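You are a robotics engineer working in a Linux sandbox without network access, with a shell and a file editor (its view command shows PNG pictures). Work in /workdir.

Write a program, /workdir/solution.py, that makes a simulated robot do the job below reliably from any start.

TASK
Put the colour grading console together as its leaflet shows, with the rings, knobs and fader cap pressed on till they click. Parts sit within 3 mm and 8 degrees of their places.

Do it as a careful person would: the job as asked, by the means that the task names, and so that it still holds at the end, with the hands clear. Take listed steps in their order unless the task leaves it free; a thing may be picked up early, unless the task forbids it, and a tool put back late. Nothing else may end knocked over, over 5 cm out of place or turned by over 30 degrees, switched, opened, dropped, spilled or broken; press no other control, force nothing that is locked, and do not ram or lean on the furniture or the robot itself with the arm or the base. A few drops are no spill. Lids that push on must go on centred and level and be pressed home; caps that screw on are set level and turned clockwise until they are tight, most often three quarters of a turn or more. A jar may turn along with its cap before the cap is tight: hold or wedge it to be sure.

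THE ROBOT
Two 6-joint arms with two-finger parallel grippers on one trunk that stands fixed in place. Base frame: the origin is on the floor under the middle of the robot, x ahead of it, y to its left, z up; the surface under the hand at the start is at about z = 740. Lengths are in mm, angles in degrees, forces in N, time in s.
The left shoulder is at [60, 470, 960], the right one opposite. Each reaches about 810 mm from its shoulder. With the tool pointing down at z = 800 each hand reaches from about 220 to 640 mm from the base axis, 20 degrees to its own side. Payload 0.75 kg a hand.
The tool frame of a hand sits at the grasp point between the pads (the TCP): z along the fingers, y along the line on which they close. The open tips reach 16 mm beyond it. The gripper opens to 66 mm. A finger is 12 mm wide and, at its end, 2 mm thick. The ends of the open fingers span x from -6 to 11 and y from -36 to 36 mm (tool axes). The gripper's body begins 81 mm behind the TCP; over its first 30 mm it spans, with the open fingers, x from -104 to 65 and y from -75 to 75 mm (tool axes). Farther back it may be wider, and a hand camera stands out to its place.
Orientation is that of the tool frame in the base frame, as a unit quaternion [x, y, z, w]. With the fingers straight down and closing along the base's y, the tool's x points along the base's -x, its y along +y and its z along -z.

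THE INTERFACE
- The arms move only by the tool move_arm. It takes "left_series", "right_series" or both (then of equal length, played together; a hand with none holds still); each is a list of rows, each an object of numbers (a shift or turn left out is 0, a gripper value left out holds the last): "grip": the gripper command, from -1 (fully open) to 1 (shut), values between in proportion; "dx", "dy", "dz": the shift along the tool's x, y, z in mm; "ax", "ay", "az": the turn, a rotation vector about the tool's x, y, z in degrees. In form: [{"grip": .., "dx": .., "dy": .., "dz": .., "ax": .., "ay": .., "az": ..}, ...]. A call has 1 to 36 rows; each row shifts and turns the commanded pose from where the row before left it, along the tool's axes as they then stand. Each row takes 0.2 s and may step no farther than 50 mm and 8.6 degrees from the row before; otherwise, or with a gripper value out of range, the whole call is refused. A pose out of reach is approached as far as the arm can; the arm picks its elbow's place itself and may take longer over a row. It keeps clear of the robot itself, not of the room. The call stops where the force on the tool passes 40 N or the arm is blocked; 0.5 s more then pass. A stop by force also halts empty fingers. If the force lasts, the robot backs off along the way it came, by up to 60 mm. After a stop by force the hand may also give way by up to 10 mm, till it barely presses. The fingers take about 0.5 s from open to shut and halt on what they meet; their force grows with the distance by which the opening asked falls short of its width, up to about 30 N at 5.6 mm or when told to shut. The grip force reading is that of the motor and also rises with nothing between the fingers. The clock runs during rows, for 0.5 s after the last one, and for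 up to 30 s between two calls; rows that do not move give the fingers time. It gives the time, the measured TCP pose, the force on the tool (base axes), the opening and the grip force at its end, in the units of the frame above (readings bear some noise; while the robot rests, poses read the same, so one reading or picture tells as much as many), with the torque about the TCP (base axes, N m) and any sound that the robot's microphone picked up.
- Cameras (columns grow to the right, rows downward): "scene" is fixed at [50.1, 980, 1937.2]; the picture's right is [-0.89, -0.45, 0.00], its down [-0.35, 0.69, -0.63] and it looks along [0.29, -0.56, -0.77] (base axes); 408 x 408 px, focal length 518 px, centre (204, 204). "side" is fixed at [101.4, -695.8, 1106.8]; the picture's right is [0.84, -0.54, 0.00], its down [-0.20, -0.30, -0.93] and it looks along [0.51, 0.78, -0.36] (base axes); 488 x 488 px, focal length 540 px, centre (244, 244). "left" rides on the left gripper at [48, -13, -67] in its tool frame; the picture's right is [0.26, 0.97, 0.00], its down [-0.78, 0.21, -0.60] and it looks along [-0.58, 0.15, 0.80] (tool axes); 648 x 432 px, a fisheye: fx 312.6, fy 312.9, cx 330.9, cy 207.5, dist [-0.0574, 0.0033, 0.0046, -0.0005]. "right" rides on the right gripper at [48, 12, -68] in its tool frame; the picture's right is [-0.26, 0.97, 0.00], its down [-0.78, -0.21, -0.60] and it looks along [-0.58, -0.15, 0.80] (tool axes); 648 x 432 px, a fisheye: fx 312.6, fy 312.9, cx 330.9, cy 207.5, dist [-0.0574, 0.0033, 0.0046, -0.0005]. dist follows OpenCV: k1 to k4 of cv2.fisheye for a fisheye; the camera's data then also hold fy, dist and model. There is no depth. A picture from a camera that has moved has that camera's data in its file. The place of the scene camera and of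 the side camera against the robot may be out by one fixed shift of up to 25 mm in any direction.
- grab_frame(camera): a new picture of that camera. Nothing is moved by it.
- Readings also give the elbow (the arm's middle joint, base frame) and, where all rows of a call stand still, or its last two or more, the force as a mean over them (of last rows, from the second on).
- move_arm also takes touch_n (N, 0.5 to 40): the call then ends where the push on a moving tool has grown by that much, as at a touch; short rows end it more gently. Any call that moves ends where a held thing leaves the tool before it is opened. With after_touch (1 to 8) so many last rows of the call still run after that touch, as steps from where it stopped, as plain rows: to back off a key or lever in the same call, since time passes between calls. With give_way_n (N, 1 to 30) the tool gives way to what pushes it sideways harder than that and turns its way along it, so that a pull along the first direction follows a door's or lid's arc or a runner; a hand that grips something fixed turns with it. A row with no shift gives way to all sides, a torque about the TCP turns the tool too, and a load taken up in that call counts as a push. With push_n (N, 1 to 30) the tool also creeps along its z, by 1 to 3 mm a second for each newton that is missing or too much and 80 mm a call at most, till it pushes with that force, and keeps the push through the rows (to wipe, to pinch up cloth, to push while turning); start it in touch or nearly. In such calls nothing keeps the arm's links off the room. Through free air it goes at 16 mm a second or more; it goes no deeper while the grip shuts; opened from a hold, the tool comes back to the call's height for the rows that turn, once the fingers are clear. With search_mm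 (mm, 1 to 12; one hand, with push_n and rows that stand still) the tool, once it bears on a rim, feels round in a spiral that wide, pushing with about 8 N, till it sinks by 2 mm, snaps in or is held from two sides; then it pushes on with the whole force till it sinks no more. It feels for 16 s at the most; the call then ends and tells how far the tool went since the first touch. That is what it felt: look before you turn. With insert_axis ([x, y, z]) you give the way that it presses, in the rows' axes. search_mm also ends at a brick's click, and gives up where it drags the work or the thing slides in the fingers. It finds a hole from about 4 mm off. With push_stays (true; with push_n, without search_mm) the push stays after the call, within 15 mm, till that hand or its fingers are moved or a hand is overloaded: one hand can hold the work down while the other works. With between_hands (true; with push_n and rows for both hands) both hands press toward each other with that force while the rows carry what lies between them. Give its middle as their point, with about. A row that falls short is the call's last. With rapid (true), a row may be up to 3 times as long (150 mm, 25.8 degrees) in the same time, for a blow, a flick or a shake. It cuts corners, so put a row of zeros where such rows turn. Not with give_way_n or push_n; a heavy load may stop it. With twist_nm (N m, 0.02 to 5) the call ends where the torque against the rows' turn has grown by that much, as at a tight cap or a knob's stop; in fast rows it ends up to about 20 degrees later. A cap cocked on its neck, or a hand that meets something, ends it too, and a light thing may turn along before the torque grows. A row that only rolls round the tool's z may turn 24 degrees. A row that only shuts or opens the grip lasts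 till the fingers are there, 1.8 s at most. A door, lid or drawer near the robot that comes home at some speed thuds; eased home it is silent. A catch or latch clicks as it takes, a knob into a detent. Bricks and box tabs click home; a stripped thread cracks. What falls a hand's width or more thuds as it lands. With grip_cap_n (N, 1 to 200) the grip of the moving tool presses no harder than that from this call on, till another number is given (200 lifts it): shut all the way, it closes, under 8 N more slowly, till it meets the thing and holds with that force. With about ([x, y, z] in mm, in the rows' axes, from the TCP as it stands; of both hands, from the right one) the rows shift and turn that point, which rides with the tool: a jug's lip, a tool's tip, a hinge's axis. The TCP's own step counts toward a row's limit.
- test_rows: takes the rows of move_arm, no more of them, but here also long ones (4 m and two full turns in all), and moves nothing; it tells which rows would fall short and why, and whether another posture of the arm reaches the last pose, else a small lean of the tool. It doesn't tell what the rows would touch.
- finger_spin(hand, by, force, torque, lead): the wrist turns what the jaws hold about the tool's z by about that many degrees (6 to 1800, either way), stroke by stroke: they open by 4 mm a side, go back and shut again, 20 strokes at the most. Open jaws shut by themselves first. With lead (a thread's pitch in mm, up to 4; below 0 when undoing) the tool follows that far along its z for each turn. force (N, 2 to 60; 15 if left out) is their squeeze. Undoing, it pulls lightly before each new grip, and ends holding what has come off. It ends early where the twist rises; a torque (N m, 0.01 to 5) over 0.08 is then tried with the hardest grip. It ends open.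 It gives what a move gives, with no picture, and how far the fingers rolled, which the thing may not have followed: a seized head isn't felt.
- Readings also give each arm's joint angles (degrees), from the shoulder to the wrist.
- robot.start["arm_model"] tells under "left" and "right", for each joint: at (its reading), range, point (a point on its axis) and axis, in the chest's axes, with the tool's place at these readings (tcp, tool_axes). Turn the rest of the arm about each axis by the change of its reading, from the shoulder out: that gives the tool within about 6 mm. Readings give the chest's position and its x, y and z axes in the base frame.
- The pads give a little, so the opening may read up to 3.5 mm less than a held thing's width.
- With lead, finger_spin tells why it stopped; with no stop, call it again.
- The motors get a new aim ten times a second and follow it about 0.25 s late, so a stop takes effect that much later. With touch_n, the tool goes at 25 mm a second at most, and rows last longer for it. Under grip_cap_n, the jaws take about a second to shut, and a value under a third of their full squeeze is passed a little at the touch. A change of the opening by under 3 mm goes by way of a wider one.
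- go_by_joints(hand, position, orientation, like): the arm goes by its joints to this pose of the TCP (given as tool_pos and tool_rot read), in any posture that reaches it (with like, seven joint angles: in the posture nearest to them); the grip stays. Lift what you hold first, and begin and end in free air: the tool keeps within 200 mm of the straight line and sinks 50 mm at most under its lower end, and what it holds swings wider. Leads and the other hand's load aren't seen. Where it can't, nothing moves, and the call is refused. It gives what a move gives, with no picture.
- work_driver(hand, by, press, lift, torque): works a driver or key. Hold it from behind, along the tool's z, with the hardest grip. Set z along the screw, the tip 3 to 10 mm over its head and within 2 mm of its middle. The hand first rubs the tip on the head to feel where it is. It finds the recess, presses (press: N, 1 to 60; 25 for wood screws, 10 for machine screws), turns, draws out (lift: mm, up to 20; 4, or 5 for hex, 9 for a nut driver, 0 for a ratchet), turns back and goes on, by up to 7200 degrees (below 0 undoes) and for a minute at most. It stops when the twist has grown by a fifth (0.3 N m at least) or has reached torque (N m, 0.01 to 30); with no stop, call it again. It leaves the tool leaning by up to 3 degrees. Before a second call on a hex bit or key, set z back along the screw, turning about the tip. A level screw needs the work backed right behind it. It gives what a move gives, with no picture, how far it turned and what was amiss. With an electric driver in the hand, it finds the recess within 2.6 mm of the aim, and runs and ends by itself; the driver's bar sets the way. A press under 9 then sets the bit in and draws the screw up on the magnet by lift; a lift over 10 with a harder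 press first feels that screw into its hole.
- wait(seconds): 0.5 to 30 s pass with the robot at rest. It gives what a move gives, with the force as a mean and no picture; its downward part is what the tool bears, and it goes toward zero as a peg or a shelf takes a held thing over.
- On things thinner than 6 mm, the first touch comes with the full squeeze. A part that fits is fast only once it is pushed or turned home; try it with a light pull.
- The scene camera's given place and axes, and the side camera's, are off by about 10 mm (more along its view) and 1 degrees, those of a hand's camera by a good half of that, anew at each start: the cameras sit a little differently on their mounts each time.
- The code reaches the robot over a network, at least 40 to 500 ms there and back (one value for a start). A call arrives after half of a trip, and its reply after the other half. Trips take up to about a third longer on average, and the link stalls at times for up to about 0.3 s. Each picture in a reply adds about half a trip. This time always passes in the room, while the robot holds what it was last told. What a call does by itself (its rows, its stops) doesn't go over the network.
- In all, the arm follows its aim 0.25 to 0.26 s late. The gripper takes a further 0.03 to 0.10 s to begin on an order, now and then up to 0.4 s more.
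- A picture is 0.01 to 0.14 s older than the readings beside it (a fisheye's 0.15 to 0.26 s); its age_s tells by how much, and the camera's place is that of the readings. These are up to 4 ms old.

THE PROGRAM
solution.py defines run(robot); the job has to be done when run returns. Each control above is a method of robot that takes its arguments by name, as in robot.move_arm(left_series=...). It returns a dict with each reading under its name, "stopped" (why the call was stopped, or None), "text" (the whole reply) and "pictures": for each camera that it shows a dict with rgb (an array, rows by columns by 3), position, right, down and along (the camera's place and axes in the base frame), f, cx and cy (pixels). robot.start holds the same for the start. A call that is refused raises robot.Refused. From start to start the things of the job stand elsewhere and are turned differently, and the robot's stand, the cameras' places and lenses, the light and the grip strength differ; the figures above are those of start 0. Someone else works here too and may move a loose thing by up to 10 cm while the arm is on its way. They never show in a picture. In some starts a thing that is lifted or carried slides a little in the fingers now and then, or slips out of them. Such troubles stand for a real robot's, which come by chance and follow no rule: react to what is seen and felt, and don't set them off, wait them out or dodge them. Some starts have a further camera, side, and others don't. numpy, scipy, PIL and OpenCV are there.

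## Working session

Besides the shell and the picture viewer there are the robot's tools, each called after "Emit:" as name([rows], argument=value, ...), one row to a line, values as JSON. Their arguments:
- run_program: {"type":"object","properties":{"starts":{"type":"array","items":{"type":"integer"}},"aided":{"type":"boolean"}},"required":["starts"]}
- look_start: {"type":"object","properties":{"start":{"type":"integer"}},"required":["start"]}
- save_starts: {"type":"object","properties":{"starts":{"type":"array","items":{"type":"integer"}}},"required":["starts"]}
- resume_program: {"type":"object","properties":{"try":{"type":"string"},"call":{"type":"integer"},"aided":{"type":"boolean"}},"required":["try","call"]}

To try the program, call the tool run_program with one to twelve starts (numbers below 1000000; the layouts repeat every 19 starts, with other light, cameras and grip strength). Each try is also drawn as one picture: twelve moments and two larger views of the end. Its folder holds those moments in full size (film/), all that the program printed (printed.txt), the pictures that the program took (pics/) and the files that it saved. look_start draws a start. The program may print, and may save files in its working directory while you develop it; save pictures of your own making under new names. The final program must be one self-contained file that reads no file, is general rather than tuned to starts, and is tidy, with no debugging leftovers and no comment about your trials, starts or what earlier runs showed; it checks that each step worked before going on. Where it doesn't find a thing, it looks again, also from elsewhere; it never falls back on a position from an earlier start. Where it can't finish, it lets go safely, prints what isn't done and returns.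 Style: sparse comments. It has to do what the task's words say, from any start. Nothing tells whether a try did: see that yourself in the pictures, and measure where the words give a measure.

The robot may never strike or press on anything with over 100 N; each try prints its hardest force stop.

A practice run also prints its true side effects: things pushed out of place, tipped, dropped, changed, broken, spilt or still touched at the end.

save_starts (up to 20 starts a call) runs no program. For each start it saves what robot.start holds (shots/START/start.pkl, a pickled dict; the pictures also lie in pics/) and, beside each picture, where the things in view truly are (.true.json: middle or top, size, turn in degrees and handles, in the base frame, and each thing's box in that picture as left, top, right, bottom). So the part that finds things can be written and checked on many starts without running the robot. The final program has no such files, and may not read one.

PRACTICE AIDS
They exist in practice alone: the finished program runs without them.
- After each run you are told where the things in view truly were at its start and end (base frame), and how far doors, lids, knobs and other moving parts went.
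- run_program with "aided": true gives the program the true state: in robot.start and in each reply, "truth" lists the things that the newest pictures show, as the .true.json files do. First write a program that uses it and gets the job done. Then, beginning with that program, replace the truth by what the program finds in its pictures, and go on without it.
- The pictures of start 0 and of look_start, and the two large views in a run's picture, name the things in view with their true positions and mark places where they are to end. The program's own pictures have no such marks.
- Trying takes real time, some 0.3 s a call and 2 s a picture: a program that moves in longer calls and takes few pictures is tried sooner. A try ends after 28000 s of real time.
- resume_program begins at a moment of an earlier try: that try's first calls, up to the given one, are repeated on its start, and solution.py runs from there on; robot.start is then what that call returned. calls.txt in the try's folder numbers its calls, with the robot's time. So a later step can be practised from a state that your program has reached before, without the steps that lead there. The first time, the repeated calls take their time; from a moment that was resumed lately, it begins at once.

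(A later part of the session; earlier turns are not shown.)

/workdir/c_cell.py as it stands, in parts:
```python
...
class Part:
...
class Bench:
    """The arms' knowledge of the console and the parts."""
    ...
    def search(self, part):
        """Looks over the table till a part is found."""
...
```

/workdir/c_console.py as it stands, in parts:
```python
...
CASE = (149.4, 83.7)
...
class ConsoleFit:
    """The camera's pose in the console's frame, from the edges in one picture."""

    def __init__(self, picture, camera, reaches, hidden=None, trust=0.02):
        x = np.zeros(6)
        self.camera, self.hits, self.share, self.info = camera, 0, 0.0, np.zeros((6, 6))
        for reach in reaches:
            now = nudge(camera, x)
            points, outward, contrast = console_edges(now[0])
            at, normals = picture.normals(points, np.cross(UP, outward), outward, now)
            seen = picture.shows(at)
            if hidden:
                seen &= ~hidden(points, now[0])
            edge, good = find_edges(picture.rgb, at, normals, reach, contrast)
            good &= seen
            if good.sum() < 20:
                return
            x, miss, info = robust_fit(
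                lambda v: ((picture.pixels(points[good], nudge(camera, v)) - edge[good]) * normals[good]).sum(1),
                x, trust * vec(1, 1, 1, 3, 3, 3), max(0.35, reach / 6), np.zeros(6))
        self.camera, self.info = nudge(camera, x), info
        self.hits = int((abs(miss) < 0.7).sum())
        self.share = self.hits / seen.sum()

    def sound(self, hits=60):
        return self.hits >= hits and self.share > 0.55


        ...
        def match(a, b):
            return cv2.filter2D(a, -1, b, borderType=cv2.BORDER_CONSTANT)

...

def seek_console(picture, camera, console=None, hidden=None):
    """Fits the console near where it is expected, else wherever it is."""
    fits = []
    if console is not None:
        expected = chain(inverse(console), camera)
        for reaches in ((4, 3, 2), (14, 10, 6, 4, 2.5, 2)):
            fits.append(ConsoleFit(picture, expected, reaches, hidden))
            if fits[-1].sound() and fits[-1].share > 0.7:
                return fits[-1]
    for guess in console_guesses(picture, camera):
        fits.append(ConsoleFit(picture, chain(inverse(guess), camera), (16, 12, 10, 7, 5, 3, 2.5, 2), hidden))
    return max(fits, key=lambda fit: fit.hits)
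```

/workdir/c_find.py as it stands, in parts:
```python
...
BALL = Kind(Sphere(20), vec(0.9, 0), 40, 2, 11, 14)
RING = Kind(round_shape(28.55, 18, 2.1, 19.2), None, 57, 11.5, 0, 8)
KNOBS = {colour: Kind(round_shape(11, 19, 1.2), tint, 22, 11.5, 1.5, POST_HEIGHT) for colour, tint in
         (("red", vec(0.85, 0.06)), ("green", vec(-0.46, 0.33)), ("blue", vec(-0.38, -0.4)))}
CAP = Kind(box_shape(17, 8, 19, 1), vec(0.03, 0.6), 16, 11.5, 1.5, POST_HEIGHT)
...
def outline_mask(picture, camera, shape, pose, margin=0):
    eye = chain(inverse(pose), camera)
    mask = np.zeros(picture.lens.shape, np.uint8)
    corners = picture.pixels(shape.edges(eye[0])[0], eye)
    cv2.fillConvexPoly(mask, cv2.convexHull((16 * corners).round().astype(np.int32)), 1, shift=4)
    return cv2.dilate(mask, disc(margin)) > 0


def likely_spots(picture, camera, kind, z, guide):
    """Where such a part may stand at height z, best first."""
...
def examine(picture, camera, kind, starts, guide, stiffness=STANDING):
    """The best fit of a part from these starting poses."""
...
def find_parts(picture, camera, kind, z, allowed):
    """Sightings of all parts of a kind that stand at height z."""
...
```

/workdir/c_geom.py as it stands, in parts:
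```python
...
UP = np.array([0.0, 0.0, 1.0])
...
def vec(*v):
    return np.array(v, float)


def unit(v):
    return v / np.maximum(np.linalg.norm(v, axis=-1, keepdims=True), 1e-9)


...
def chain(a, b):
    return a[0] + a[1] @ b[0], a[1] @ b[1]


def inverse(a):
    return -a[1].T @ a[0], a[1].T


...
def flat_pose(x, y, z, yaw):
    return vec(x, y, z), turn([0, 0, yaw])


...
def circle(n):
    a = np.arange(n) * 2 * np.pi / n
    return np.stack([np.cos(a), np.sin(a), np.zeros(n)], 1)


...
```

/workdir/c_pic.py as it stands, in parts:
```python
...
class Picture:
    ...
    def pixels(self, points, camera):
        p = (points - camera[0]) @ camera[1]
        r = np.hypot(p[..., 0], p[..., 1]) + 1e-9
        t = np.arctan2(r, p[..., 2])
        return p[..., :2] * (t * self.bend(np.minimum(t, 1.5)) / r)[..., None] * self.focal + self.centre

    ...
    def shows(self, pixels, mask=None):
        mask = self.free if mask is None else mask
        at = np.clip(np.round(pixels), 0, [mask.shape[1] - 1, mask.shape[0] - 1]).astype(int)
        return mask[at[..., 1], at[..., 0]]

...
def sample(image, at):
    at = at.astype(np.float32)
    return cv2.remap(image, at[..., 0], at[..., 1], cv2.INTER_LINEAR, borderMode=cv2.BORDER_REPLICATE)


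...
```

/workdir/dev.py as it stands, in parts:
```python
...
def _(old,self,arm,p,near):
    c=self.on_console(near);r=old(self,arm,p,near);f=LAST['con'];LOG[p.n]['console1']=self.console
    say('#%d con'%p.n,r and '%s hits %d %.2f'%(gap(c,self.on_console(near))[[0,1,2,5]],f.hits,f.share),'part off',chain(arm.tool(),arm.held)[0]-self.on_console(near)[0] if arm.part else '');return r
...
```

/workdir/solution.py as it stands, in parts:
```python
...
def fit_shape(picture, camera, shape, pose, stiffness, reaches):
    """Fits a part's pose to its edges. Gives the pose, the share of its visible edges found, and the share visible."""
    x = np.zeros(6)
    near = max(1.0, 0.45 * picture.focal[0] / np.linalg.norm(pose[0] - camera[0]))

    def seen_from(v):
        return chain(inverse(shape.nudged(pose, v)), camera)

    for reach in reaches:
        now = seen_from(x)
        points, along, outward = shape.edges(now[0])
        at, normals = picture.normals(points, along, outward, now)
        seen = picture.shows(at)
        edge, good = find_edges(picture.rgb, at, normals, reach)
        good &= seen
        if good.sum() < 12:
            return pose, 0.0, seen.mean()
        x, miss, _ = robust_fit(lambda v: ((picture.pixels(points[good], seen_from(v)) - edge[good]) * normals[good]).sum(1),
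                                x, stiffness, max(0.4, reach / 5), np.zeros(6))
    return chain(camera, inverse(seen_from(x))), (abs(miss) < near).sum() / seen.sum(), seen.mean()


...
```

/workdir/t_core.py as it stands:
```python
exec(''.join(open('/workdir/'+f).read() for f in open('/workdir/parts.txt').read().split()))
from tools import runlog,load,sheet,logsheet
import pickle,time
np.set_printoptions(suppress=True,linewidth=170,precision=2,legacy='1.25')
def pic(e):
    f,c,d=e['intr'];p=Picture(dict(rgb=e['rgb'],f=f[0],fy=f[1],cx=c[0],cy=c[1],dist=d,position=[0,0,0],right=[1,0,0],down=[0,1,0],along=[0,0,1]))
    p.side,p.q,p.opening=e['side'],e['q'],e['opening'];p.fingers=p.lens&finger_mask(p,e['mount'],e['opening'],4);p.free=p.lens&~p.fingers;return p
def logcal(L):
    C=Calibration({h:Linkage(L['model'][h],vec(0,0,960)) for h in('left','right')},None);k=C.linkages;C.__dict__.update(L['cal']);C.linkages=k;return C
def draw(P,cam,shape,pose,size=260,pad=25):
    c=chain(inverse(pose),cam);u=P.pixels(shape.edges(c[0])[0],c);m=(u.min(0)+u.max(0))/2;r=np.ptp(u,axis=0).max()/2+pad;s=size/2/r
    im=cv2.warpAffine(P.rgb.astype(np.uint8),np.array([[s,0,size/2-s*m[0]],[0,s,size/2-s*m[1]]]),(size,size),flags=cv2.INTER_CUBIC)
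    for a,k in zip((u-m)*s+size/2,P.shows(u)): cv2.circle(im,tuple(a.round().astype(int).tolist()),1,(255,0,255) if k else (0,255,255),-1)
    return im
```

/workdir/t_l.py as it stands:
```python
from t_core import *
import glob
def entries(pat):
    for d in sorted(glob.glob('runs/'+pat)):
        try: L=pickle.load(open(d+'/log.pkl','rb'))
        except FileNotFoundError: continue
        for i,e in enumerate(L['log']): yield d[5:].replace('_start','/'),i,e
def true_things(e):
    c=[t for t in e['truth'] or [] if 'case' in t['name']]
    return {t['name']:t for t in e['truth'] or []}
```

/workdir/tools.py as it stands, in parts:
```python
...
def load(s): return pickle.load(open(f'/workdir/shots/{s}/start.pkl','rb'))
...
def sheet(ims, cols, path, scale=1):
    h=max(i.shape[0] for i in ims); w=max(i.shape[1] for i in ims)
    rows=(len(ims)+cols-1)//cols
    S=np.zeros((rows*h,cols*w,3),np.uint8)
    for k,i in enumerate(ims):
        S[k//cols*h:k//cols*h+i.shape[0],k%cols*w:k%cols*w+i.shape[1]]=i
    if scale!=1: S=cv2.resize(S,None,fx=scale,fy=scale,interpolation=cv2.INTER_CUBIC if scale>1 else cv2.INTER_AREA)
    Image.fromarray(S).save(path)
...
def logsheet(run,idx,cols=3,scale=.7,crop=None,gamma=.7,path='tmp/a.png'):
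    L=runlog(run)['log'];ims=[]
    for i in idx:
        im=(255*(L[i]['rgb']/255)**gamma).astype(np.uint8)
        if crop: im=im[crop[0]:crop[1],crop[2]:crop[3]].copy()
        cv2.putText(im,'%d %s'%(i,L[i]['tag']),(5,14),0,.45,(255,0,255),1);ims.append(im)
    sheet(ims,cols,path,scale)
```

```bash
cd /workdir && grep -n -B12 -A3 "press 14" runs/013_start11/out.txt runs/013_start9/out.txt | sed -E 's/\[ +/[/g; s/ +/ /g; s/runs\/013_//' | cut -c1-230; python -c "
from tools import *
logsheet('013_start2',[96,97,98,99,112,113],3,.75)"
```

```text
start11/out.txt-120- 398 #64 bottom [-0.2 -0.2 -0.2 -0. 0. -5.9] mis 0.17 vis 1.00 tool [2.3 0.5 10.9]
start11/out.txt-121- 402 #65 held [0.1 -0.1 0.3 0. 0. 0. ] share 0.74 op 21.0
start11/out.txt-122- 407 #66 held [-0.2 0.2 0. 0. 0. 0. ] share 0.69 op 21.0
start11/out.txt-123- 407 #66 con [0.2 0.1 0.3 0.1] hits 138 0.91 part off [-2.3 1. 51.4]
start11/out.txt-124- 413 #67 held [-0. 0. 0. -0. -0. -0.] share 0.69 op 21.0
start11/out.txt-125- 413 #67 con [-0.2 0. -0.2 0. ] hits 113 0.97 part off [1.3 -0.6 17.2]
start11/out.txt-126- 414 seek (14, 5) call 314
start11/out.txt-127- 426 l the left tool went since the first touch: [-3.2, 2.0, -12.6] | stopped in row 2 (left hand): it sank and bears again, or is held from two sides; the commanded pose is now the measured one op 21.0 at [510
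start11/out.txt-128- 426 seat error [1.3 -1.6 0.3] False
start11/out.txt-129- 432 #68 con [0.2 -0.2 0.2 -0.1] hits 161 0.92 part off 
start11/out.txt-130- 432 #68 seated True
start11/out.txt-131- 440 l heard: snap op 5.8 at [510.2 -17.6 806.5] F [-0.6 1.7 19.4]
start11/out.txt:132: 441 press 14 [0.1 -0.1 -1. ] True
start11/out.txt-133- 444 #69 con [-0.3 0.1 0. 0. ] hits 134 0.91 part off 
start11/out.txt-134- 444 == install blue knob call 330
start11/out.txt-135- 444 leg left cost 3 tilt 8 w 22 head 140 101 [552.6 231.7 738.3] -> [300. -50. 738.6] relay 0.3s
--
start9/out.txt-101- 317 #55 bottom [0.3 0.6 0.9 -0. -0. 9.1] mis 0.34 vis 1.00 tool [6.1 -2. 9.2]
start9/out.txt-102- 321 #56 held [-0.1 1.1 0.1 -0. 0. -0. ] share 0.62 op 20.5
start9/out.txt-103- 325 #57 held [0.7 -0.8 0.2 -0. -0. -0. ] share 0.74 op 20.5
start9/out.txt-104- 325 #57 con [1. -0.1 2.2 0.1] hits 192 0.95 part off [-1.7 4.9 39.6]
start9/out.txt-105- 330 #58 held [0.1 -0.1 -0.3 0. -0.1 0. ] share 0.95 op 20.5
start9/out.txt-106- 330 #58 con [0.2 0.1 0.4 -0. ] hits 143 0.93 part off [0.1 -0.8 18. ]
start9/out.txt-107- 330 seek (14, 5) call 272
start9/out.txt-108- 335 l the left tool went since the first touch: [0.2, -0.1, -10.4] | stopped in row 2 (left hand): it sank and bears again, or is held from two sides; the commanded pose is now the measured one op 20.3 at [567.
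start9/out.txt-109- 335 seat error [1.7 -1.7 0.2] False
start9/out.txt-110- 340 #59 con [-0.1 -0.6 -0.7 -0. ] hits 230 0.92 part off 
start9/out.txt-111- 340 #59 seated True
start9/out.txt-112- 349 l heard: snap op 6.9 at [566.5 20.6 808.9] F [-8.4 6.4 13.6]
start9/out.txt:113: 350 press 14 [0.2 0.1 -3.3] True
start9/out.txt-114- 352 #60 con [-0.4 0.5 0.4 0. ] hits 207 0.94 part off 
start9/out.txt-115- 352 == install green knob call 290
start9/out.txt-116- 352 leg left cost 3 tilt 8 w 22 head 138 107 [574.9 195.3 739.6] -> [340. 0. 739.9] relay 0.7s
```

View /workdir/tmp/a.png

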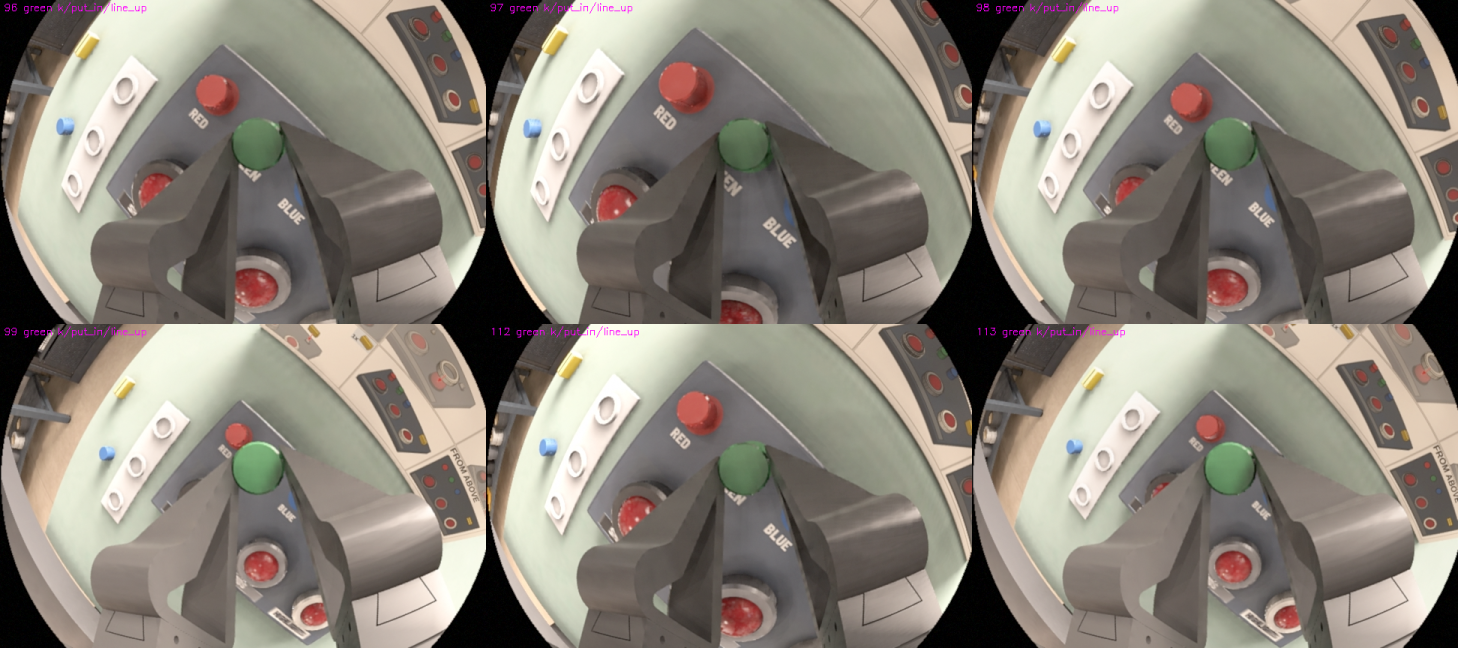

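```bash
cd /workdir && python - <<'E'
import glob,re,numpy as np
for f in sorted(glob.glob('runs/01[123]*/out.txt')):
    for l in open(f):
        m=re.search(r'held \[(.*?)\]',l)
        if m:
            v=np.array(m.group(1).split(),float)
            if np.linalg.norm(v[:3])>1.6 or np.linalg.norm(v[3:])>1: print(f[5:17],re.sub(' +',' ',l.strip()))
        elif not re.match(r' *\d+ ',l) and len(l)<100 and ':' in l and 'File' not in l: print(f[5:17],l.strip())
E
ls runs/013_start9; tail -c 1500 runs/013_start9/calls.txt; cat runs/013_start9/printed.txt | head
```

```text
012_start0/o green knob: it didn't stay in its seat
012_start0/o green knob: it is nowhere to be seen
012_start0/o green knob: it is nowhere to be seen
012_start0/o green knob: it is nowhere to be seen
012_start0/o green knob: it is nowhere to be seen
012_start0/o try: return old(self,*a,**k)
012_start0/o new=lambda *a,**k:f(old,*a,**k)
012_start0/o try: return old(self,*a,**k)
012_start0/o <run_path>.Trouble: it is nowhere to be seen
012_start15/ middle trackball: it can't be lined up with its seat
012_start15/ new=lambda *a,**k:f(old,*a,**k)
012_start15/ try: return old(self,*a,**k)
012_start15/ new=lambda *a,**k:f(old,*a,**k)
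012_start15/ try: return old(self,*a,**k)
012_start15/ <run_path>.Trouble: still holding
013_start1/o try: return old(self,*a,**k)
013_start1/o new=lambda *a,**k:f(old,*a,**k)
013_start1/o try: return old(self,*a,**k)
013_start1/o <run_path>.Stuck: it is nowhere to be seen
013_start10/ left trackball: the fingers missed it
013_start10/ try: return old(self,*a,**k)
013_start10/ new=lambda *a,**k:f(old,*a,**k)
013_start10/ try: return old(self,*a,**k)
013_start10/ <run_path>.Stuck: it is nowhere to be seen
013_start14/ try: return old(self,*a,**k)
013_start14/ new=lambda *a,**k:f(old,*a,**k)
013_start14/ try: return old(self,*a,**k)
013_start14/ <run_path>.Stuck: it is nowhere to be seen
013_start15/ try: return old(self,*a,**k)
013_start15/ new=lambda *a,**k:f(old,*a,**k)
013_start15/ try: return old(self,*a,**k)
013_start15/ <run_path>.Stuck: it is nowhere to be seen
013_start2/o black ring: the fingers missed it
013_start2/o black ring: the fingers missed it
013_start2/o green knob: it can't be lined up with its seat
013_start2/o green knob: it can't be lined up with its seat
013_start2/o green knob: it can't be lined up with its seat
013_start2/o green knob: it can't be lined up with its seat
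013_start2/o green knob: it can't be lined up with its seat
013_start2/o Traceback (most recent call last):
013_start2/o try: cell.assemble();say('DONE')
013_start2/o new=lambda *a,**k:f(old,*a,**k)
013_start2/o try: return old(self,*a,**k)
013_start2/o <run_path>.Stuck: it can't be lined up with its seat
013_start3/o middle trackball: the fingers missed it
013_start3/o try: return old(self,*a,**k)
013_start3/o new=lambda *a,**k:f(old,*a,**k)
013_start3/o try: return old(self,*a,**k)
013_start3/o <run_path>.Stuck: it is nowhere to be seen
013_start4/o try: return old(self,*a,**k)
013_start4/o new=lambda *a,**k:f(old,*a,**k)
013_start4/o try: return old(self,*a,**k)
013_start4/o <run_path>.Stuck: it is nowhere to be seen
013_start6/o try: return old(self,*a,**k)
013_start6/o new=lambda *a,**k:f(old,*a,**k)
013_start6/o try: return old(self,*a,**k)
013_start6/o <run_path>.Stuck: it is nowhere to be seen
013_start8/o grey ring: pressed hard, but no click was heard
013_start8/o try: return old(self,*a,**k)
013_start8/o new=lambda *a,**k:f(old,*a,**k)
013_start8/o try: return old(self,*a,**k)
013_start8/o <run_path>.Stuck: it is nowhere to be seen
013_start9/o green knob: the fingers missed it
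calls.txt
film
film.png
log.pkl
out.txt
pics
printed.txt
solution.py
m
423 509.6 s wait
424 509.7 s grab_frame
425 510.8 s move_arm
426 512.0 s move_arm
427 513.0 s move_arm
428 513.8 s move_arm
429 514.6 s move_arm
430 515.5 s go_by_joints
431 516.5 s move_arm
432 517.3 s go_by_joints
433 518.8 s move_arm
434 523.0 s move_arm
435 527.4 s move_arm
436 528.5 s wait
437 528.6 s grab_frame
438 529.8 s move_arm
439 530.8 s move_arm
440 531.8 s move_arm
441 532.6 s move_arm
442 533.5 s move_arm
443 534.5 s wait
444 534.6 s grab_frame
445 535.8 s move_arm
446 537.2 s move_arm
447 538.3 s wait
448 538.4 s grab_frame
449 541.3 s move_arm
450 542.4 s wait
451 542.5 s grab_frame
452 543.7 s move_arm
453 544.7 s move_arm
454 545.5 s move_arm
455 546.3 s move_arm
456 547.4 s wait
457 547.5 s grab_frame
458 553.5 s move_arm
459 555.0 s move_arm
460 556.1 s wait
461 556.2 s grab_frame
462 557.3 s move_arm
463 558.3 s move_arm
464 559.3 s move_arm
465 560.1 s move_arm
466 561.2 s wait
467 561.3 s grab_frame
468 567.5 s move_arm
469 568.9 s move_arm
470 570.0 s wait
471 570.1 s grab_frame
472 571.2 s move_arm
473 572.2 s move_arm
474 573.0 s move_arm
475 573.9 s move_arm
476 575.0 s wait
477 575.1 s grab_frame
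478 580.2 s move_arm
479 581.6 s move_arm
480 582.8 s wait
481 582.8 s grab_frame
482 583.9 s move_arm
483 585.0 s move_arm
484 585.8 s move_arm
485 586.6 s move_arm
486 587.7 s wait
487 587.8 s grab_frame
488 590.3 s move_arm
489 591.3 s move_arm
490 592.1 s go_by_joints
491 593.6 s move_arm
492 594.6 s wait
493 594.7 s grab_frame
494 597.7 s move_arm
```

```bash
cd /workdir && for s in 10 3 9 2; do echo "-- $s"; grep -B4 -A4 "fingers missed" runs/013_start$s/out.txt | sed -E 's/\[ +/[/g; s/ +/ /g' | cut -c1-170; done; grep -h "reloc" runs/013*/out.txt | awk '$4>8 || $4=="None"' | wc -l; for f in runs/013*/out.txt; do echo $f $(grep reloc $f | awk '$4>12 || $4=="None" {printf "%s:%s ", $1,$4}') $(grep -E ' con \[' $f | sed -E 's/\[ */[ /' | awk '($5>8||$5<-8||$6>8||$6<-8) {printf "CON%s:%s,%s ", $1,$5,$6}'); done
```

```text
-- 10
 218 == install left trackball call 140
 218 leg left cost 8 tilt 20 w 40 head 131 118 [558.9 121.1 762. ] -> [485.5 -3.5 783.2] 0.1s
 222 #32 reloc 4.4
 229 #33 bottom [0.8 0.2 2.6 0. -0. 11.7] mis 0.19 vis 1.00 tool [4.5 -0.7 5.7]
left trackball: the fingers missed it
 233 leg left cost 8 tilt 20 w 40 head 131 118 [554.5 121.3 761.2] -> [485.5 -3.5 783.2] 0.1s
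 236 #34 reloc 0.4
 243 #35 bottom [0.3 0.3 2.9 0. -0. 1.6] mis 0.20 vis 1.00 tool [6.6 -0.3 6.4]
 248 #36 held [0.1 0.2 0.3 0. -0. -0. ] share 0.73 op 38.2
-- 3
 161 leg right cost 8 tilt 20 w 40 head -119 -127 [502.4 -3.4 781.5] -> [518.1 -97.1 781.5] 0.1s
 171 #26 con [-0.3 -0.3 -0.3 0. ] hits 172 0.91 part off 
 171 #26 reloc 0.4
 179 #27 bottom [0.4 0.4 0. 0. 0. 7.1] mis 0.11 vis 0.97 tool [6.5 -0.5 5.9]
middle trackball: the fingers missed it
 182 leg right cost 8 tilt 20 w 40 head -119 -127 [502.2 -3.7 781.1] -> [517.9 -97.4 781.1] 0.1s
 185 #28 con [0.2 -0. 0.3 -0.1] hits 173 0.90 part off 
 185 #28 reloc 0.2
 192 #29 bottom [0. 0.4 -0.1 0. -0. 8.2] mis 0.08 vis 1.00 tool [4.1 -0.8 10.5]
-- 9
 352 == install green knob call 290
 352 leg left cost 3 tilt 8 w 22 head 138 107 [574.9 195.3 739.6] -> [340. 0. 739.9] relay 0.7s
 357 #61 reloc 3.5
 364 #62 bottom [0.8 0.4 1.4 0. 0. -20.5] mis 0.16 vis 1.00 tool [6.3 -1.8 4.2]
green knob: the fingers missed it
 367 leg left cost 3 tilt 8 w 22 head 138 107 [574.2 191.8 743. ] -> [340. 0. 739.9] relay 0.7s
 371 #63 reloc 0.1
 377 #64 bottom [0.6 0.4 0.7 -0. -0. 7.1] mis 0.16 vis 1.00 tool [4.1 -0.1 9.2]
 381 #65 held [-0.4 0.2 0.3 -0. -0.1 -0. ] share 0.81 op 20.7
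-- 2
 201 #34 reloc 0.3
 201 leg right cost 11 tilt 26 w 57 head -154 -119 [643. -349. 740.6] -> [512.2 16.4 772.4] 0.1s
 204 #35 reloc 0.6
 211 #36 bottom [0. -0.4 1.5 -0. 0. -31.3] mis 2.60 vis 0.98 tool [1.8 0.6 9.4]
black ring: the fingers missed it
 214 leg right cost 11 tilt 26 w 57 head -154 -119 [643.1 -349.6 740.3] -> [512.2 16.4 772.4] 0.1s
 217 #37 reloc None
 220 #38 reloc 0.5
 220 leg right cost 11 tilt 26 w 57 head -154 -119 [643.3 -349.2 740.5] -> [512.2 16.4 772.4] 0.1s
 223 #39 reloc 0.5
 229 #40 bottom [0.3 -0.5 0.2 0. 0. 67.8] mis 2.60 vis 0.97 tool [3.4 0.4 10.2]
black ring: the fingers missed it
 232 leg right cost 11 tilt 26 w 57 head -154 -119 [643. -349.5 740.5] -> [512.2 16.4 772.4] 0.1s
 235 #41 reloc None
 238 #42 reloc 0.3
 238 leg right cost 11 tilt 26 w 57 head -154 -119 [643.2 -349.3 740.5] -> [512.2 16.4 772.4] 0.1s
49
runs/013_start1/out.txt 269:None 273:None 305:None 309:None
runs/013_start10/out.txt 87:33.4 274:31.2 278:None 281:None
runs/013_start11/out.txt 238:None
runs/013_start13/out.txt 86:12.6 163:12.3 240:12.8 388:13.1
runs/013_start14/out.txt 95:15.4 141:15.8 213:16.1 217:None 220:None
runs/013_start15/out.txt
runs/013_start2/out.txt 84:12.9 120:13.3 156:12.2 192:None 198:None 217:None 235:None 241:None 246:None 252:None 356:12.9
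runs/013_start3/out.txt 257:None 264:None 267:None
runs/013_start4/out.txt 71:15.5 147:14.2 216:None 218:13.6 221:None 224:None
runs/013_start6/out.txt 201:None 204:None
runs/013_start8/out.txt 185:None 191:None 197:None 334:None 337:None
runs/013_start9/out.txt
```

```bash
cd /workdir && cat t_m2.py; cat > t_s2.py <<'E'
from t_l import *
import collections
D=collections.defaultdict(list)
for pat in ('011*','012*','013*'):
  for run,i,e in entries(pat):
    if e['side']!='right' and 0: continue
    T=true_things(e)
    rings={n:t for n,t in T.items() if 'ring' in n and t['centre'][2]<760}
    if not rings or e.get('part'): continue
    P=None
    for n,t in rings.items():
        cam=e['camera'];c=vec(*t['centre'][:2],e.get('table',740))
        d=np.linalg.norm(c-cam[0]);h=cam[0][2]-760
        if np.hypot(*(c-cam[0])[:2])>1.2*h or d>330: continue
        P=P or pic(e)
        f=find_parts(P,cam,RING,c[2],lambda p:np.linalg.norm((p-c)[:2])<25)
        if not f: 
            D[run,n].append((i,d,None,P.shows(P.pixels(c+18*UP+24*circle(36),cam)).mean()));continue
        pose=f[0].pose
        def col(pts):
            at=P.pixels(pts,cam);return sample(P.rgb,at[None])[0][P.shows(at)]
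        eye=unit((cam[0]-pose[0])*[1,1,0])
        D[run,n].append((i,d,dict(top=col(pose[0]+23*circle(48)+18*UP),g=col(pose[0]+50*circle(48)),g2=col(pose[0]+65*circle(48)),mis=f[0].misfit),f[0].visible))
pickle.dump(dict(D),open('tmp/ring2.pkl','wb'))
E
time python t_s2.py; python - <<'E'
import pickle,numpy as np
D=pickle.load(open('/workdir/tmp/ring2.pkl','rb'))
runs=sorted({k[0] for k in D})
for r in runs:
    out=[]
    for (rr,n),v in sorted(D.items()):
        if rr!=r: continue
        l=[np.log(np.median(x[2]['top'].mean(1))/np.median(x[2]['g'].mean(1))) for x in v if x[2] and len(x[2]['g'])>5]
        t=[np.median(x[2]['top'].mean(1)) for x in v if x[2]]
        miss=sum(1 for x in v if not x[2] and x[3]>.85)
        if l: out.append('%s n%d m%d %.2f..%.2f t%.0f'%(n[:5],len(l),miss,min(l),max(l),np.median(t)))
        else: out.append('%s none m%d'%(n[:5],miss))
    print(r,' | '.join(out))
E
```

```text
from t_l import *
R=pickle.load(open('tmp/ring0.pkl','rb'))+pickle.load(open('tmp/ring1.pkl','rb'))
best={}
for r in R:
    k=(r['d'],r['i'],r['name'])
    if r['name'] and (k not in best or r['mis']<best[k]['mis']): best[k]=r
for n in('black','grey ','white'):
    for lo,hi in((0,190),(190,600)):
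        H=[r for r in best.values() if r['name']==n and r['vis']>.7 and lo<r['dist']<hi]
        print(n,lo,len(H),'mis',np.percentile([r['mis'] for r in H],[50,90,100]),'dz',np.percentile([r['dz'] for r in H],[0,50,100]),'wrong',sum(r['f']['shade']!=n.strip() for r in H),'ratio',np.percentile([np.log(r['f']['top'].mean()/r['f']['tab'].mean()) for r in H],[0,5,50,95,100]),'rank',max(r['k'] for r in H))
print('false',np.sort([r['mis'] for r in R if not r['name'] and r['vis']>.6])[:12])
for r in best.values():
    if r['f']['shade']!=r['name'].strip() and r['vis']>.6 and r['mis']<1.3: print(r['d'],r['i'],r['name'],r['f']['shade'],*[r['f'][k].round() for k in('top','tab','p10')],'%.0f %.1f'%(r['dist'],r['ob']))
011/1 black n1 m0 -0.71..-0.71 t75 | grey  n2 m0 0.05..0.09 t157 | white none m0
011/12 black n1 m0 -0.21..-0.21 t149 | grey  n4 m0 0.09..0.13 t186 | white none m0
011/15 black n1 m0 -0.72..-0.72 t93 | grey  n5 m0 0.01..0.04 t212 | white none m0
011/2 black n1 m0 -0.96..-0.96 t92 | grey  n2 m0 0.06..0.07 t191 | white n2 m0 0.26..0.30 t255
011/22 black n1 m0 -0.95..-0.95 t63 | grey  n2 m0 0.04..0.05 t171 | white n1 m0 0.42..0.42 t243
011/29 black n1 m0 -0.83..-0.83 t53 | grey  n6 m1 0.09..0.18 t141 | white n3 m1 0.60..0.69 t234
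011/37 black none m0 | grey  n6 m0 0.13..0.18 t135 | white none m0
011/7 black n1 m0 -0.98..-0.98 t60 | grey  n2 m0 0.05..0.07 t160 | white n2 m1 0.59..0.61 t246
012/0 black n1 m1 -0.90..-0.90 t73 | grey  n3 m0 0.02..0.17 t188 | white n3 m1 0.27..0.52 t255
012/15 grey  n4 m0 0.01..0.05 t215 | white n1 m0 0.35..0.35 t238
013/1 black n4 m0 -0.81..-0.63 t78 | grey  n8 m0 0.04..0.10 t151 | white n8 m0 0.46..0.57 t240
013/10 black n6 m1 -0.82..-0.58 t85 | grey  n7 m0 -0.05..0.12 t189 | white n6 m0 0.34..0.42 t241
013/11 black n3 m1 -0.90..-0.86 t54 | grey  n3 m0 0.08..0.14 t162 | white n5 m0 0.38..0.53 t249
013/13 black n2 m0 -0.98..-0.83 t59 | grey  n3 m1 -0.16..0.05 t142 | white n2 m0 0.38..0.43 t227
013/14 black n4 m0 -0.95..-0.73 t79 | grey  n3 m0 0.07..0.14 t189 | white n4 m0 0.26..0.34 t254
013/15 black none m0 | grey  n8 m0 0.00..0.08 t192 | white n3 m0 0.30..0.36 t251
013/2 black n20 m0 -1.19..-1.15 t63 | grey  n2 m0 -0.04..0.05 t168 | white n4 m0 0.25..0.32 t255
013/3 black n5 m0 -0.75..-0.65 t86 | grey  n2 m0 0.02..0.05 t167 | white n6 m0 0.35..0.40 t240
013/4 black n5 m0 -1.10..-0.92 t63 | grey  n2 m0 0.06..0.07 t190 | white n3 m0 0.27..0.41 t241
013/6 black n2 m0 -1.01..-0.97 t71 | grey  n4 m0 0.03..0.11 t177 | white n5 m0 0.27..0.46 t254
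013/8 black n8 m0 -1.22..-1.02 t59 | grey  n6 m1 0.07..0.15 t174 | white n5 m0 0.10..0.40 t230
013/9 black n3 m0 -0.88..-0.70 t56 | grey  n2 m0 0.07..0.10 t171 | white n2 m0 0.32..0.33 t255
real	0m32.621s
user	0m31.069s
sys	0m2.108s
```

```bash
cd /workdir && cat > t_s3.py <<'E'
from t_l import *
D=pickle.load(open('tmp/ring2.pkl','rb'))
ims=[]
for (r,n),v in sorted(D.items()):
    for x in v:
        if not x[2] and x[3]>.85:
            L=pickle.load(open('runs/'+r.replace('/','_start')+'/log.pkl','rb'))['log'];e=L[x[0]];t=true_things(e)[n];P=pic(e);cam=e['camera'];c=vec(*t['centre'][:2],e.get('table',740))
            sp=[s for s in likely_spots(P,cam,RING,c[2],None) if np.linalg.norm((s-c)[:2])<25]
            s=examine(P,cam,RING,[flat_pose(*(sp[0] if sp else c),0)],None)
            print(r,n,x[0],e['tag'],'%.0f'%x[1],len(sp),s.pose[0]-c,s.misfit,s.visible)
            ims.append(draw(P,cam,RING.shape,s.pose,220))
sheet(ims,5,'tmp/a.png')
E
python t_s3.py
```

```text
011/29 grey trackball ring 1  314 0 [1.   1.69 0.08] 2.311111111111111 1.0
011/29 white trackball ring 0  310 0 [0. 0. 0.] 2.6 0.8958333333333334
011/7 white trackball ring 0  323 1 [ -5.22 -10.75   0.5 ] 1.353719008264463 0.8402777777777778
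012/0 black trackball ring 37 black r/pick 110 1 [3.22 3.33 0.2 ] 1.537226277372263 0.9513888888888888
012/0 white trackball ring 50 white r/approach 161 1 [2.99 2.86 0.3 ] 1.3541666666666665 1.0
013/10 black trackball ring 3 calibrate 266 0 [ 1.09 -3.65  0.18] 2.058333333333333 1.0
013/11 black trackball ring 37 black r/approach 149 1 [-5.55 -8.71 -1.3 ] 1.4444444444444446 1.0
013/13 grey trackball ring 1 calibrate 297 1 [14.44 -8.41 -1.02] 1.3902777777777777 1.0
013/8 grey trackball ring 1 calibrate 311 0 [-0.2  -0.65  0.04] 2.1125000000000003 1.0
```

View /workdir/tmp/a.png

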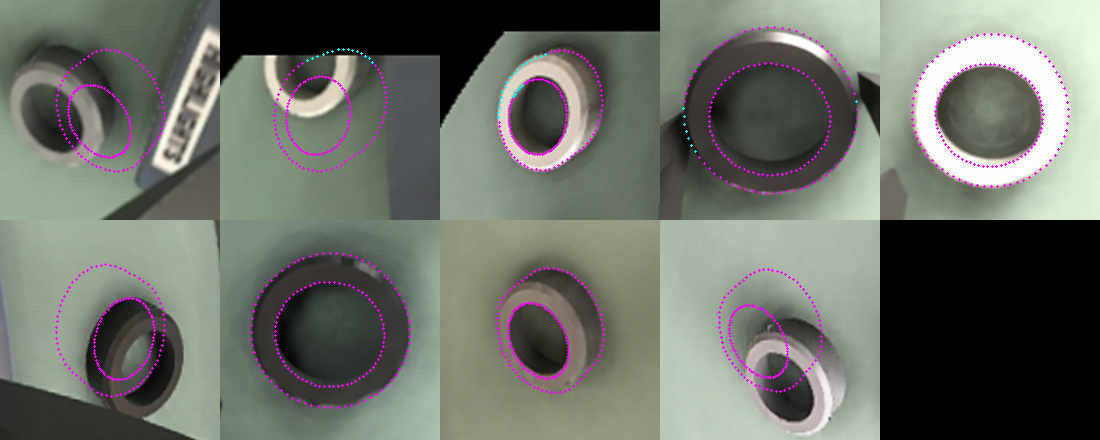

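```bash
cd /workdir && cat > t_s4.py <<'E'
from t_l import *
out=[];true=[]
for run,i,e in entries('013*'):
    if e.get('part') or 'calib' in e['tag'] or not('search' in e['tag'] or 'approach' in e['tag']): continue
    if 'search' not in e['tag'] and i%2: continue
    T=[vec(*t['centre']) for t in e['truth'] if 'ring' in t['name']]
    P=pic(e);cam=e['camera'];con=e['console']
    for s in likely_spots(P,cam,RING,e['table'],None):
        if (abs((s-con[0])@con[1])[:2]<vec(*CASE)).all(): continue
        f=examine(P,cam,RING,[flat_pose(*s,0)],None)
        if f.visible<.6: continue
        if any(np.linalg.norm((f.pose[0]-t)[:2])<22 for t in T): true.append((f.misfit,np.linalg.norm(f.pose[0]-cam[0])));continue
        if f.misfit<1.7: out.append((f.misfit,run,i,f.pose[0],draw(P,cam,RING.shape,f.pose,160)))
out.sort(key=lambda o:o[0])
print(len(out),[(round(o[0],2),o[1],o[2],o[3][:2].round().tolist()) for o in out[:16]])
true=np.array(true);print(len(true),np.percentile(true[:,0],[50,80,90,95,100]))
sheet([o[-1] for o in out[:16]],8,'tmp/a.png')
E
time python t_s4.py
```

```text
32 [(1.43, '013/6', 36, [482.0, -283.0]), (1.5, '013/1', 40, [734.0, -140.0]), (1.53, '013/8', 67, [584.0, 131.0]), (1.55, '013/8', 62, [599.0, -561.0]), (1.57, '013/8', 51, [451.0, 101.0]), (1.57, '013/15', 39, [604.0, -529.0]), (1.58, '013/8', 54, [549.0, -535.0]), (1.62, '013/14', 38, [750.0, -150.0]), (1.62, '013/3', 48, [776.0, -275.0]), (1.63, '013/1', 52, [601.0, -337.0]), (1.64, '013/8', 59, [451.0, 101.0]), (1.64, '013/6', 43, [661.0, -487.0]), (1.65, '013/8', 74, [483.0, 559.0]), (1.66, '013/14', 38, [748.0, -110.0]), (1.66, '013/8', 53, [706.0, -120.0]), (1.66, '013/8', 61, [706.0, -121.0])]
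195 [0.6  0.87 1.07 1.9  2.31]
real	0m34.992s
user	0m33.329s
sys	0m1.386s
```

View /workdir/tmp/a.png

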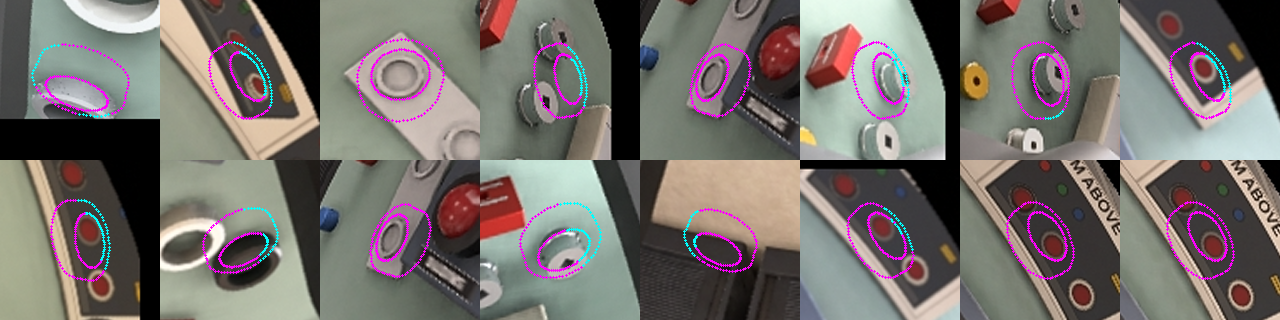

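```bash
cd /workdir && cp -r c_*.py tmp/ && python - <<'E'
import re
def sub(f,a,b):
    s=open(f).read();assert s.count(a)==1,(f,a,s.count(a));open(f,'w').write(s.replace(a,b))

# ---- console tracking
sub('c_console.py','''    def __init__(self, picture, camera, reaches, hidden=None, trust=0.02):
        x = np.zeros(6)
        self.camera, self.hits, self.share, self.info = camera, 0, 0.0, np.zeros((6, 6))
''','''    FREE, LEVEL = vec(0.02, 0.02, 0.02, 0.06, 0.06, 0.06), vec(0.02, 0.02, 0.5, 4, 4, 0.06)

    def __init__(self, picture, camera, reaches, hidden=None, stiffness=FREE):
        x = np.zeros(6)
        self.camera, self.hits, self.share, self.info, self.stiffness = camera, 0, 0.0, np.zeros((6, 6)), stiffness
''')
sub('c_console.py','x, trust * vec(1, 1, 1, 3, 3, 3), max','x, stiffness, max')
sub('c_console.py','''    def sound(self, hits=60):
        return self.hits >= hits and self.share > 0.55
''','''    def sound(self):
        if self.stiffness is self.FREE:
            return self.hits >= 60 and self.share > 0.55
        spread = np.sqrt(np.diag(np.linalg.inv(self.info + np.diag(self.stiffness ** 2))))
        return self.hits >= 25 and self.share > 0.7 and spread[:2].max() < 2.5 and spread[5] < 0.8
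''')
sub('c_console.py','''def seek_console(picture, camera, console=None, hidden=None):
    """Fits the console near where it is expected, else wherever it is."""
    fits = []
    if console is not None:
        expected = chain(inverse(console), camera)
        for reaches in ((4, 3, 2), (14, 10, 6, 4, 2.5, 2)):
            fits.append(ConsoleFit(picture, expected, reaches, hidden))
''','''def seek_console(picture, camera, console, hidden, stiffness):
    """Fits the console near where it is expected, else wherever it is."""
    fits = []
    if console is not None:
        expected = chain(inverse(console), camera)
        for reaches in ((4, 3, 2), (14, 10, 6, 4, 2.5, 2)):
            fits.append(ConsoleFit(picture, expected, reaches, hidden, stiffness))
''')
E
cat > t_u.py <<'E'
from t_l import *
import collections
rows=[]
for run,i,e in entries('013*'):
    if 'console1' not in e or 'calib' in e['tag'] or 'search' in e['tag']: continue
    if run=='013/2' and i>125: continue
    P=pic(e);cam=e['camera'];con=e['console']
    if e.get('held') is not None:
        k=[BALL,RING,CAP,KNOBS['red']][[w in e['part'] for w in('ball','ring','cap','knob')].index(True)]
        P.free=P.free&~outline_mask(P,e['mount'],k.shape,e['held'],5)
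    B=Bench.__new__(Bench);B.parts=[]
    for n,s in e['sits'].items():
        p=Part(n,[BALL,RING,CAP,KNOBS['red']][[w in n for w in('ball','ring','cap','knob')].index(True)],s);p.sits=s;B.parts.append(p)
    ex=chain(inverse(con),cam);tcp=chain(ex,inverse(e['mount']))[0]*[1,1,0]
    r=[]
    for st in (ConsoleFit.FREE,ConsoleFit.LEVEL):
        f=ConsoleFit(P,ex,(4,3,2),B.hides,st)
        sp=np.sqrt(np.diag(np.linalg.inv(f.info+np.diag(st**2))))
        d=chain(chain(ex,inverse(f.camera)),(tcp,np.eye(3)))[0]-tcp
        r+=[f.hits,f.share,f.sound(),*d,sp[:2].max(),sp[5]]
    rows.append((run,i,e['tag'],r))
A=np.array([r[3] for r in rows],float)
print(len(A),'sound free',A[:,2].mean(),'level',A[:,10].mean())
print('share diff',np.percentile(A[:,9]-A[:,1],[0,5,50,100]),'hits',np.percentile(A[:,8],[0,1,5,50]))
print('free vs level',np.percentile(np.linalg.norm((A[:,3:5]-A[:,11:13]),axis=1),[50,90,99,100]),np.percentile(abs(A[:,5]-A[:,13]),[50,90,99,100]))
print('level shift',np.percentile(np.linalg.norm(A[:,11:13],axis=1),[50,90,99,100]),'free',np.percentile(np.linalg.norm(A[:,3:5],axis=1),[50,90,99,100]))
print('spread',np.percentile(A[:,14],[50,90,99,100]),np.percentile(A[:,15],[50,90,99,100]))
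for r in rows:
    if not r[3][10] or r[3][8]<62: print(r[0],r[1],r[2],np.array(r[3],float))
E
time python t_u.py | cut -c1-200 | head -40
```

```text
291 sound free 0.9003436426116839 level 0.9587628865979382
share diff [-0.17 -0.07 -0.    0.08] hits [ 46.   51.9  55.  121. ]
free vs level [0.04 0.14 0.34 0.52] [0.06 0.31 0.92 1.28]
level shift [0.36 0.88 1.65 2.19] free [0.36 0.9  1.64 2.22]
spread [0.48 0.74 1.29 1.31] [0.07 0.13 0.18 0.2 ]
013/10 31 middle /put_in [155.     0.7    1.     0.52   0.05   0.14   0.5    0.05 154.     0.7    0.     0.51   0.02   0.11   0.41   0.05]
013/11 16 right t/put_in/line_up [76.    0.67  1.   -0.16 -0.5  -0.21  0.46  0.12 71.    0.62  0.   -0.02 -0.27 -0.01  0.41  0.11]
013/11 54 white r/put_in/line_up [61.    0.84  1.   -0.12 -0.37 -0.41  2.07  0.17 60.    0.82  1.   -0.15 -0.35 -0.33  0.78  0.16]
013/11 55 white r/put_in/line_up [60.    0.79  1.   -0.15 -0.89 -1.17  1.32  0.2  61.    0.8   1.   -0.26 -0.69 -0.86  0.78  0.13]
013/11 88 fader c/put_in/line_up [58.    0.89  0.   -0.15 -0.26  0.29  0.9   0.13 51.    0.78  1.   -0.16 -0.25  0.55  0.47  0.14]
013/11 90 fader c/put_in/line_up [57.    0.89  0.    0.01  0.02  0.44  0.93  0.13 55.    0.89  1.    0.02 -0.01  0.65  0.48  0.13]
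013/11 92 fader c/put_in/line_up [57.    0.89  0.    0.17  0.1   0.66  0.88  0.13 55.    0.86  1.    0.16  0.08  0.76  0.47  0.14]
013/11 94 fader c/put_in/line_up [57.    0.9   0.    0.24 -0.18  0.39  0.85  0.14 52.    0.83  1.    0.22 -0.18  0.52  0.47  0.14]
013/11 96 fader c/put_in/line_up [59.    0.91  0.    0.09  0.03  0.56  0.92  0.13 57.    0.88  1.    0.08  0.01  0.62  0.48  0.13]
013/11 98 fader c/put_in/line_up [60.    0.9   1.    0.13 -0.02  0.39  0.85  0.13 54.    0.83  1.    0.12 -0.01  0.51  0.47  0.13]
013/14 18 right t/put_in/line_up [150.     0.74   1.    -0.31  -0.42   0.07   0.52   0.06 138.     0.68   0.    -0.34  -0.71  -0.42   0.43   0.06]
013/2 22 middle /put_in/line_up [95.    0.62  1.    0.24  0.1  -0.34  0.4   0.06 99.    0.65  0.    0.28  0.1  -0.21  0.3   0.06]
013/2 23 middle /put_in [126.     0.68   1.    -0.35  -0.1    0.54   0.48   0.06 126.     0.68   0.    -0.35  -0.08   0.53   0.38   0.06]
013/2 65 white r/put_in/line_up [65.    0.75  1.    0.19  0.46 -0.21  0.7   0.11 61.    0.7   1.    0.25  0.42 -0.35  0.53  0.11]
013/2 80 green k/put_in/line_up [56.    0.95  0.   -0.11  0.99  0.53  2.66  0.31 57.    0.95  1.   -0.11  0.99 -0.03  0.71  0.17]
013/2 82 green k/put_in/line_up [55.    0.95  0.    0.68  0.3   0.51  3.    0.3  53.    0.91  1.    0.69  0.31 -0.08  0.73  0.17]
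013/2 84 green k/put_in/line_up [55.    0.93  0.    0.79  0.23 -0.31  1.64  0.23 54.    0.92  1.    0.95  0.17 -0.1   0.77  0.17]
013/2 86 green k/put_in/line_up [60.    0.94  1.    0.83  0.69  0.09  1.6   0.26 60.    0.91  1.    0.95  0.67  0.19  0.73  0.16]
013/2 87 green k/put_in/line_up [55.    0.9   0.    0.39 -0.13  1.28  1.4   0.3  57.    0.93  1.    0.28  0.07  0.15  0.56  0.16]
013/2 88 green k/put_in/line_up [58.    0.94  0.   -0.14 -0.34  0.18  1.76  0.28 57.    0.92  1.   -0.05 -0.35  0.28  0.73  0.17]
013/2 90 green k/put_in/line_up [61.    0.97  1.    0.67  0.77 -0.74  1.65  0.26 58.    0.92  1.    0.87  0.67 -0.39  0.74  0.17]
013/2 91 green k/put_in/line_up [57.    0.95  0.    0.14 -0.03  1.32  1.41  0.25 46.    0.78  1.    0.08  0.14  0.2   0.61  0.18]
013/2 96 green k/put_in/line_up [59.    0.97  0.   -0.21 -0.33  0.62  2.25  0.36 59.    0.97  1.   -0.15 -0.25  0.31  0.74  0.17]
013/2 97 green k/put_in/line_up [55.    0.95  0.    0.45  0.21  1.01  1.62  0.3  54.    0.93  1.    0.33  0.38 -0.28  0.6   0.17]
013/2 98 green k/put_in/line_up [54.    0.93  0.    0.01  0.34  0.03  1.94  0.3  54.    0.93  1.    0.15  0.29  0.24  0.77  0.18]
013/2 100 green k/put_in/line_up [55.    0.95  0.    1.17  0.25  0.33  1.83  0.28 52.    0.9   1.    1.23  0.21  0.35  0.75  0.18]
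013/2 102 green k/put_in/line_up [59.    0.94  0.    0.77  0.01  0.35  1.67  0.27 58.    0.92  1.    0.85  0.03  0.28  0.73  0.17]
013/2 104 green k/put_in/line_up [57.    0.95  0.    0.66  0.28 -0.04  1.76  0.28 58.    0.97  1.    0.74  0.27 -0.06  0.72  0.16]
013/2 106 green k/put_in/line_up [59.    0.98  0.    0.46  0.36 -0.29  1.8   0.27 57.    0.95  1.    0.57  0.35 -0.22  0.76  0.17]
013/2 112 green k/put_in/line_up [55.    0.9   0.    0.59  0.5   0.67  2.46  0.3  54.    0.9   1.    0.58  0.57 -0.22  0.69  0.17]
013/2 114 green k/put_in/line_up [55.    0.92  0.    0.57  0.35 -0.16  1.81  0.28 56.    0.92  1.    0.67  0.32 -0.06  0.72  0.16]
013/2 116 green k/put_in/line_up [54.    0.93  0.    0.69  0.37  0.68  3.01  0.3  55.    0.95  1.    0.66  0.41 -0.01  0.73  0.17]
013/2 118 green k/put_in/line_up [59.    0.97  0.    0.51  0.38 -0.25  1.69  0.28 56.    0.92  1.    0.64  0.36 -0.14  0.74  0.17]
013/2 120 green k/put_in/line_up [57.    0.97  0.    0.33  0.03 -0.18  1.76  0.28 52.    0.88  1.    0.46  0.   -0.09  0.74  0.17]
013/2 122 green k/put_in/line_up [52.    0.91  0.    0.62 -0.01  0.67  2.78  0.25 51.    0.89  1.    0.63 -0.04  0.11  0.76  0.19]
real	0m10.708s
user	0m10.202s
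sys	0m0.634s
```

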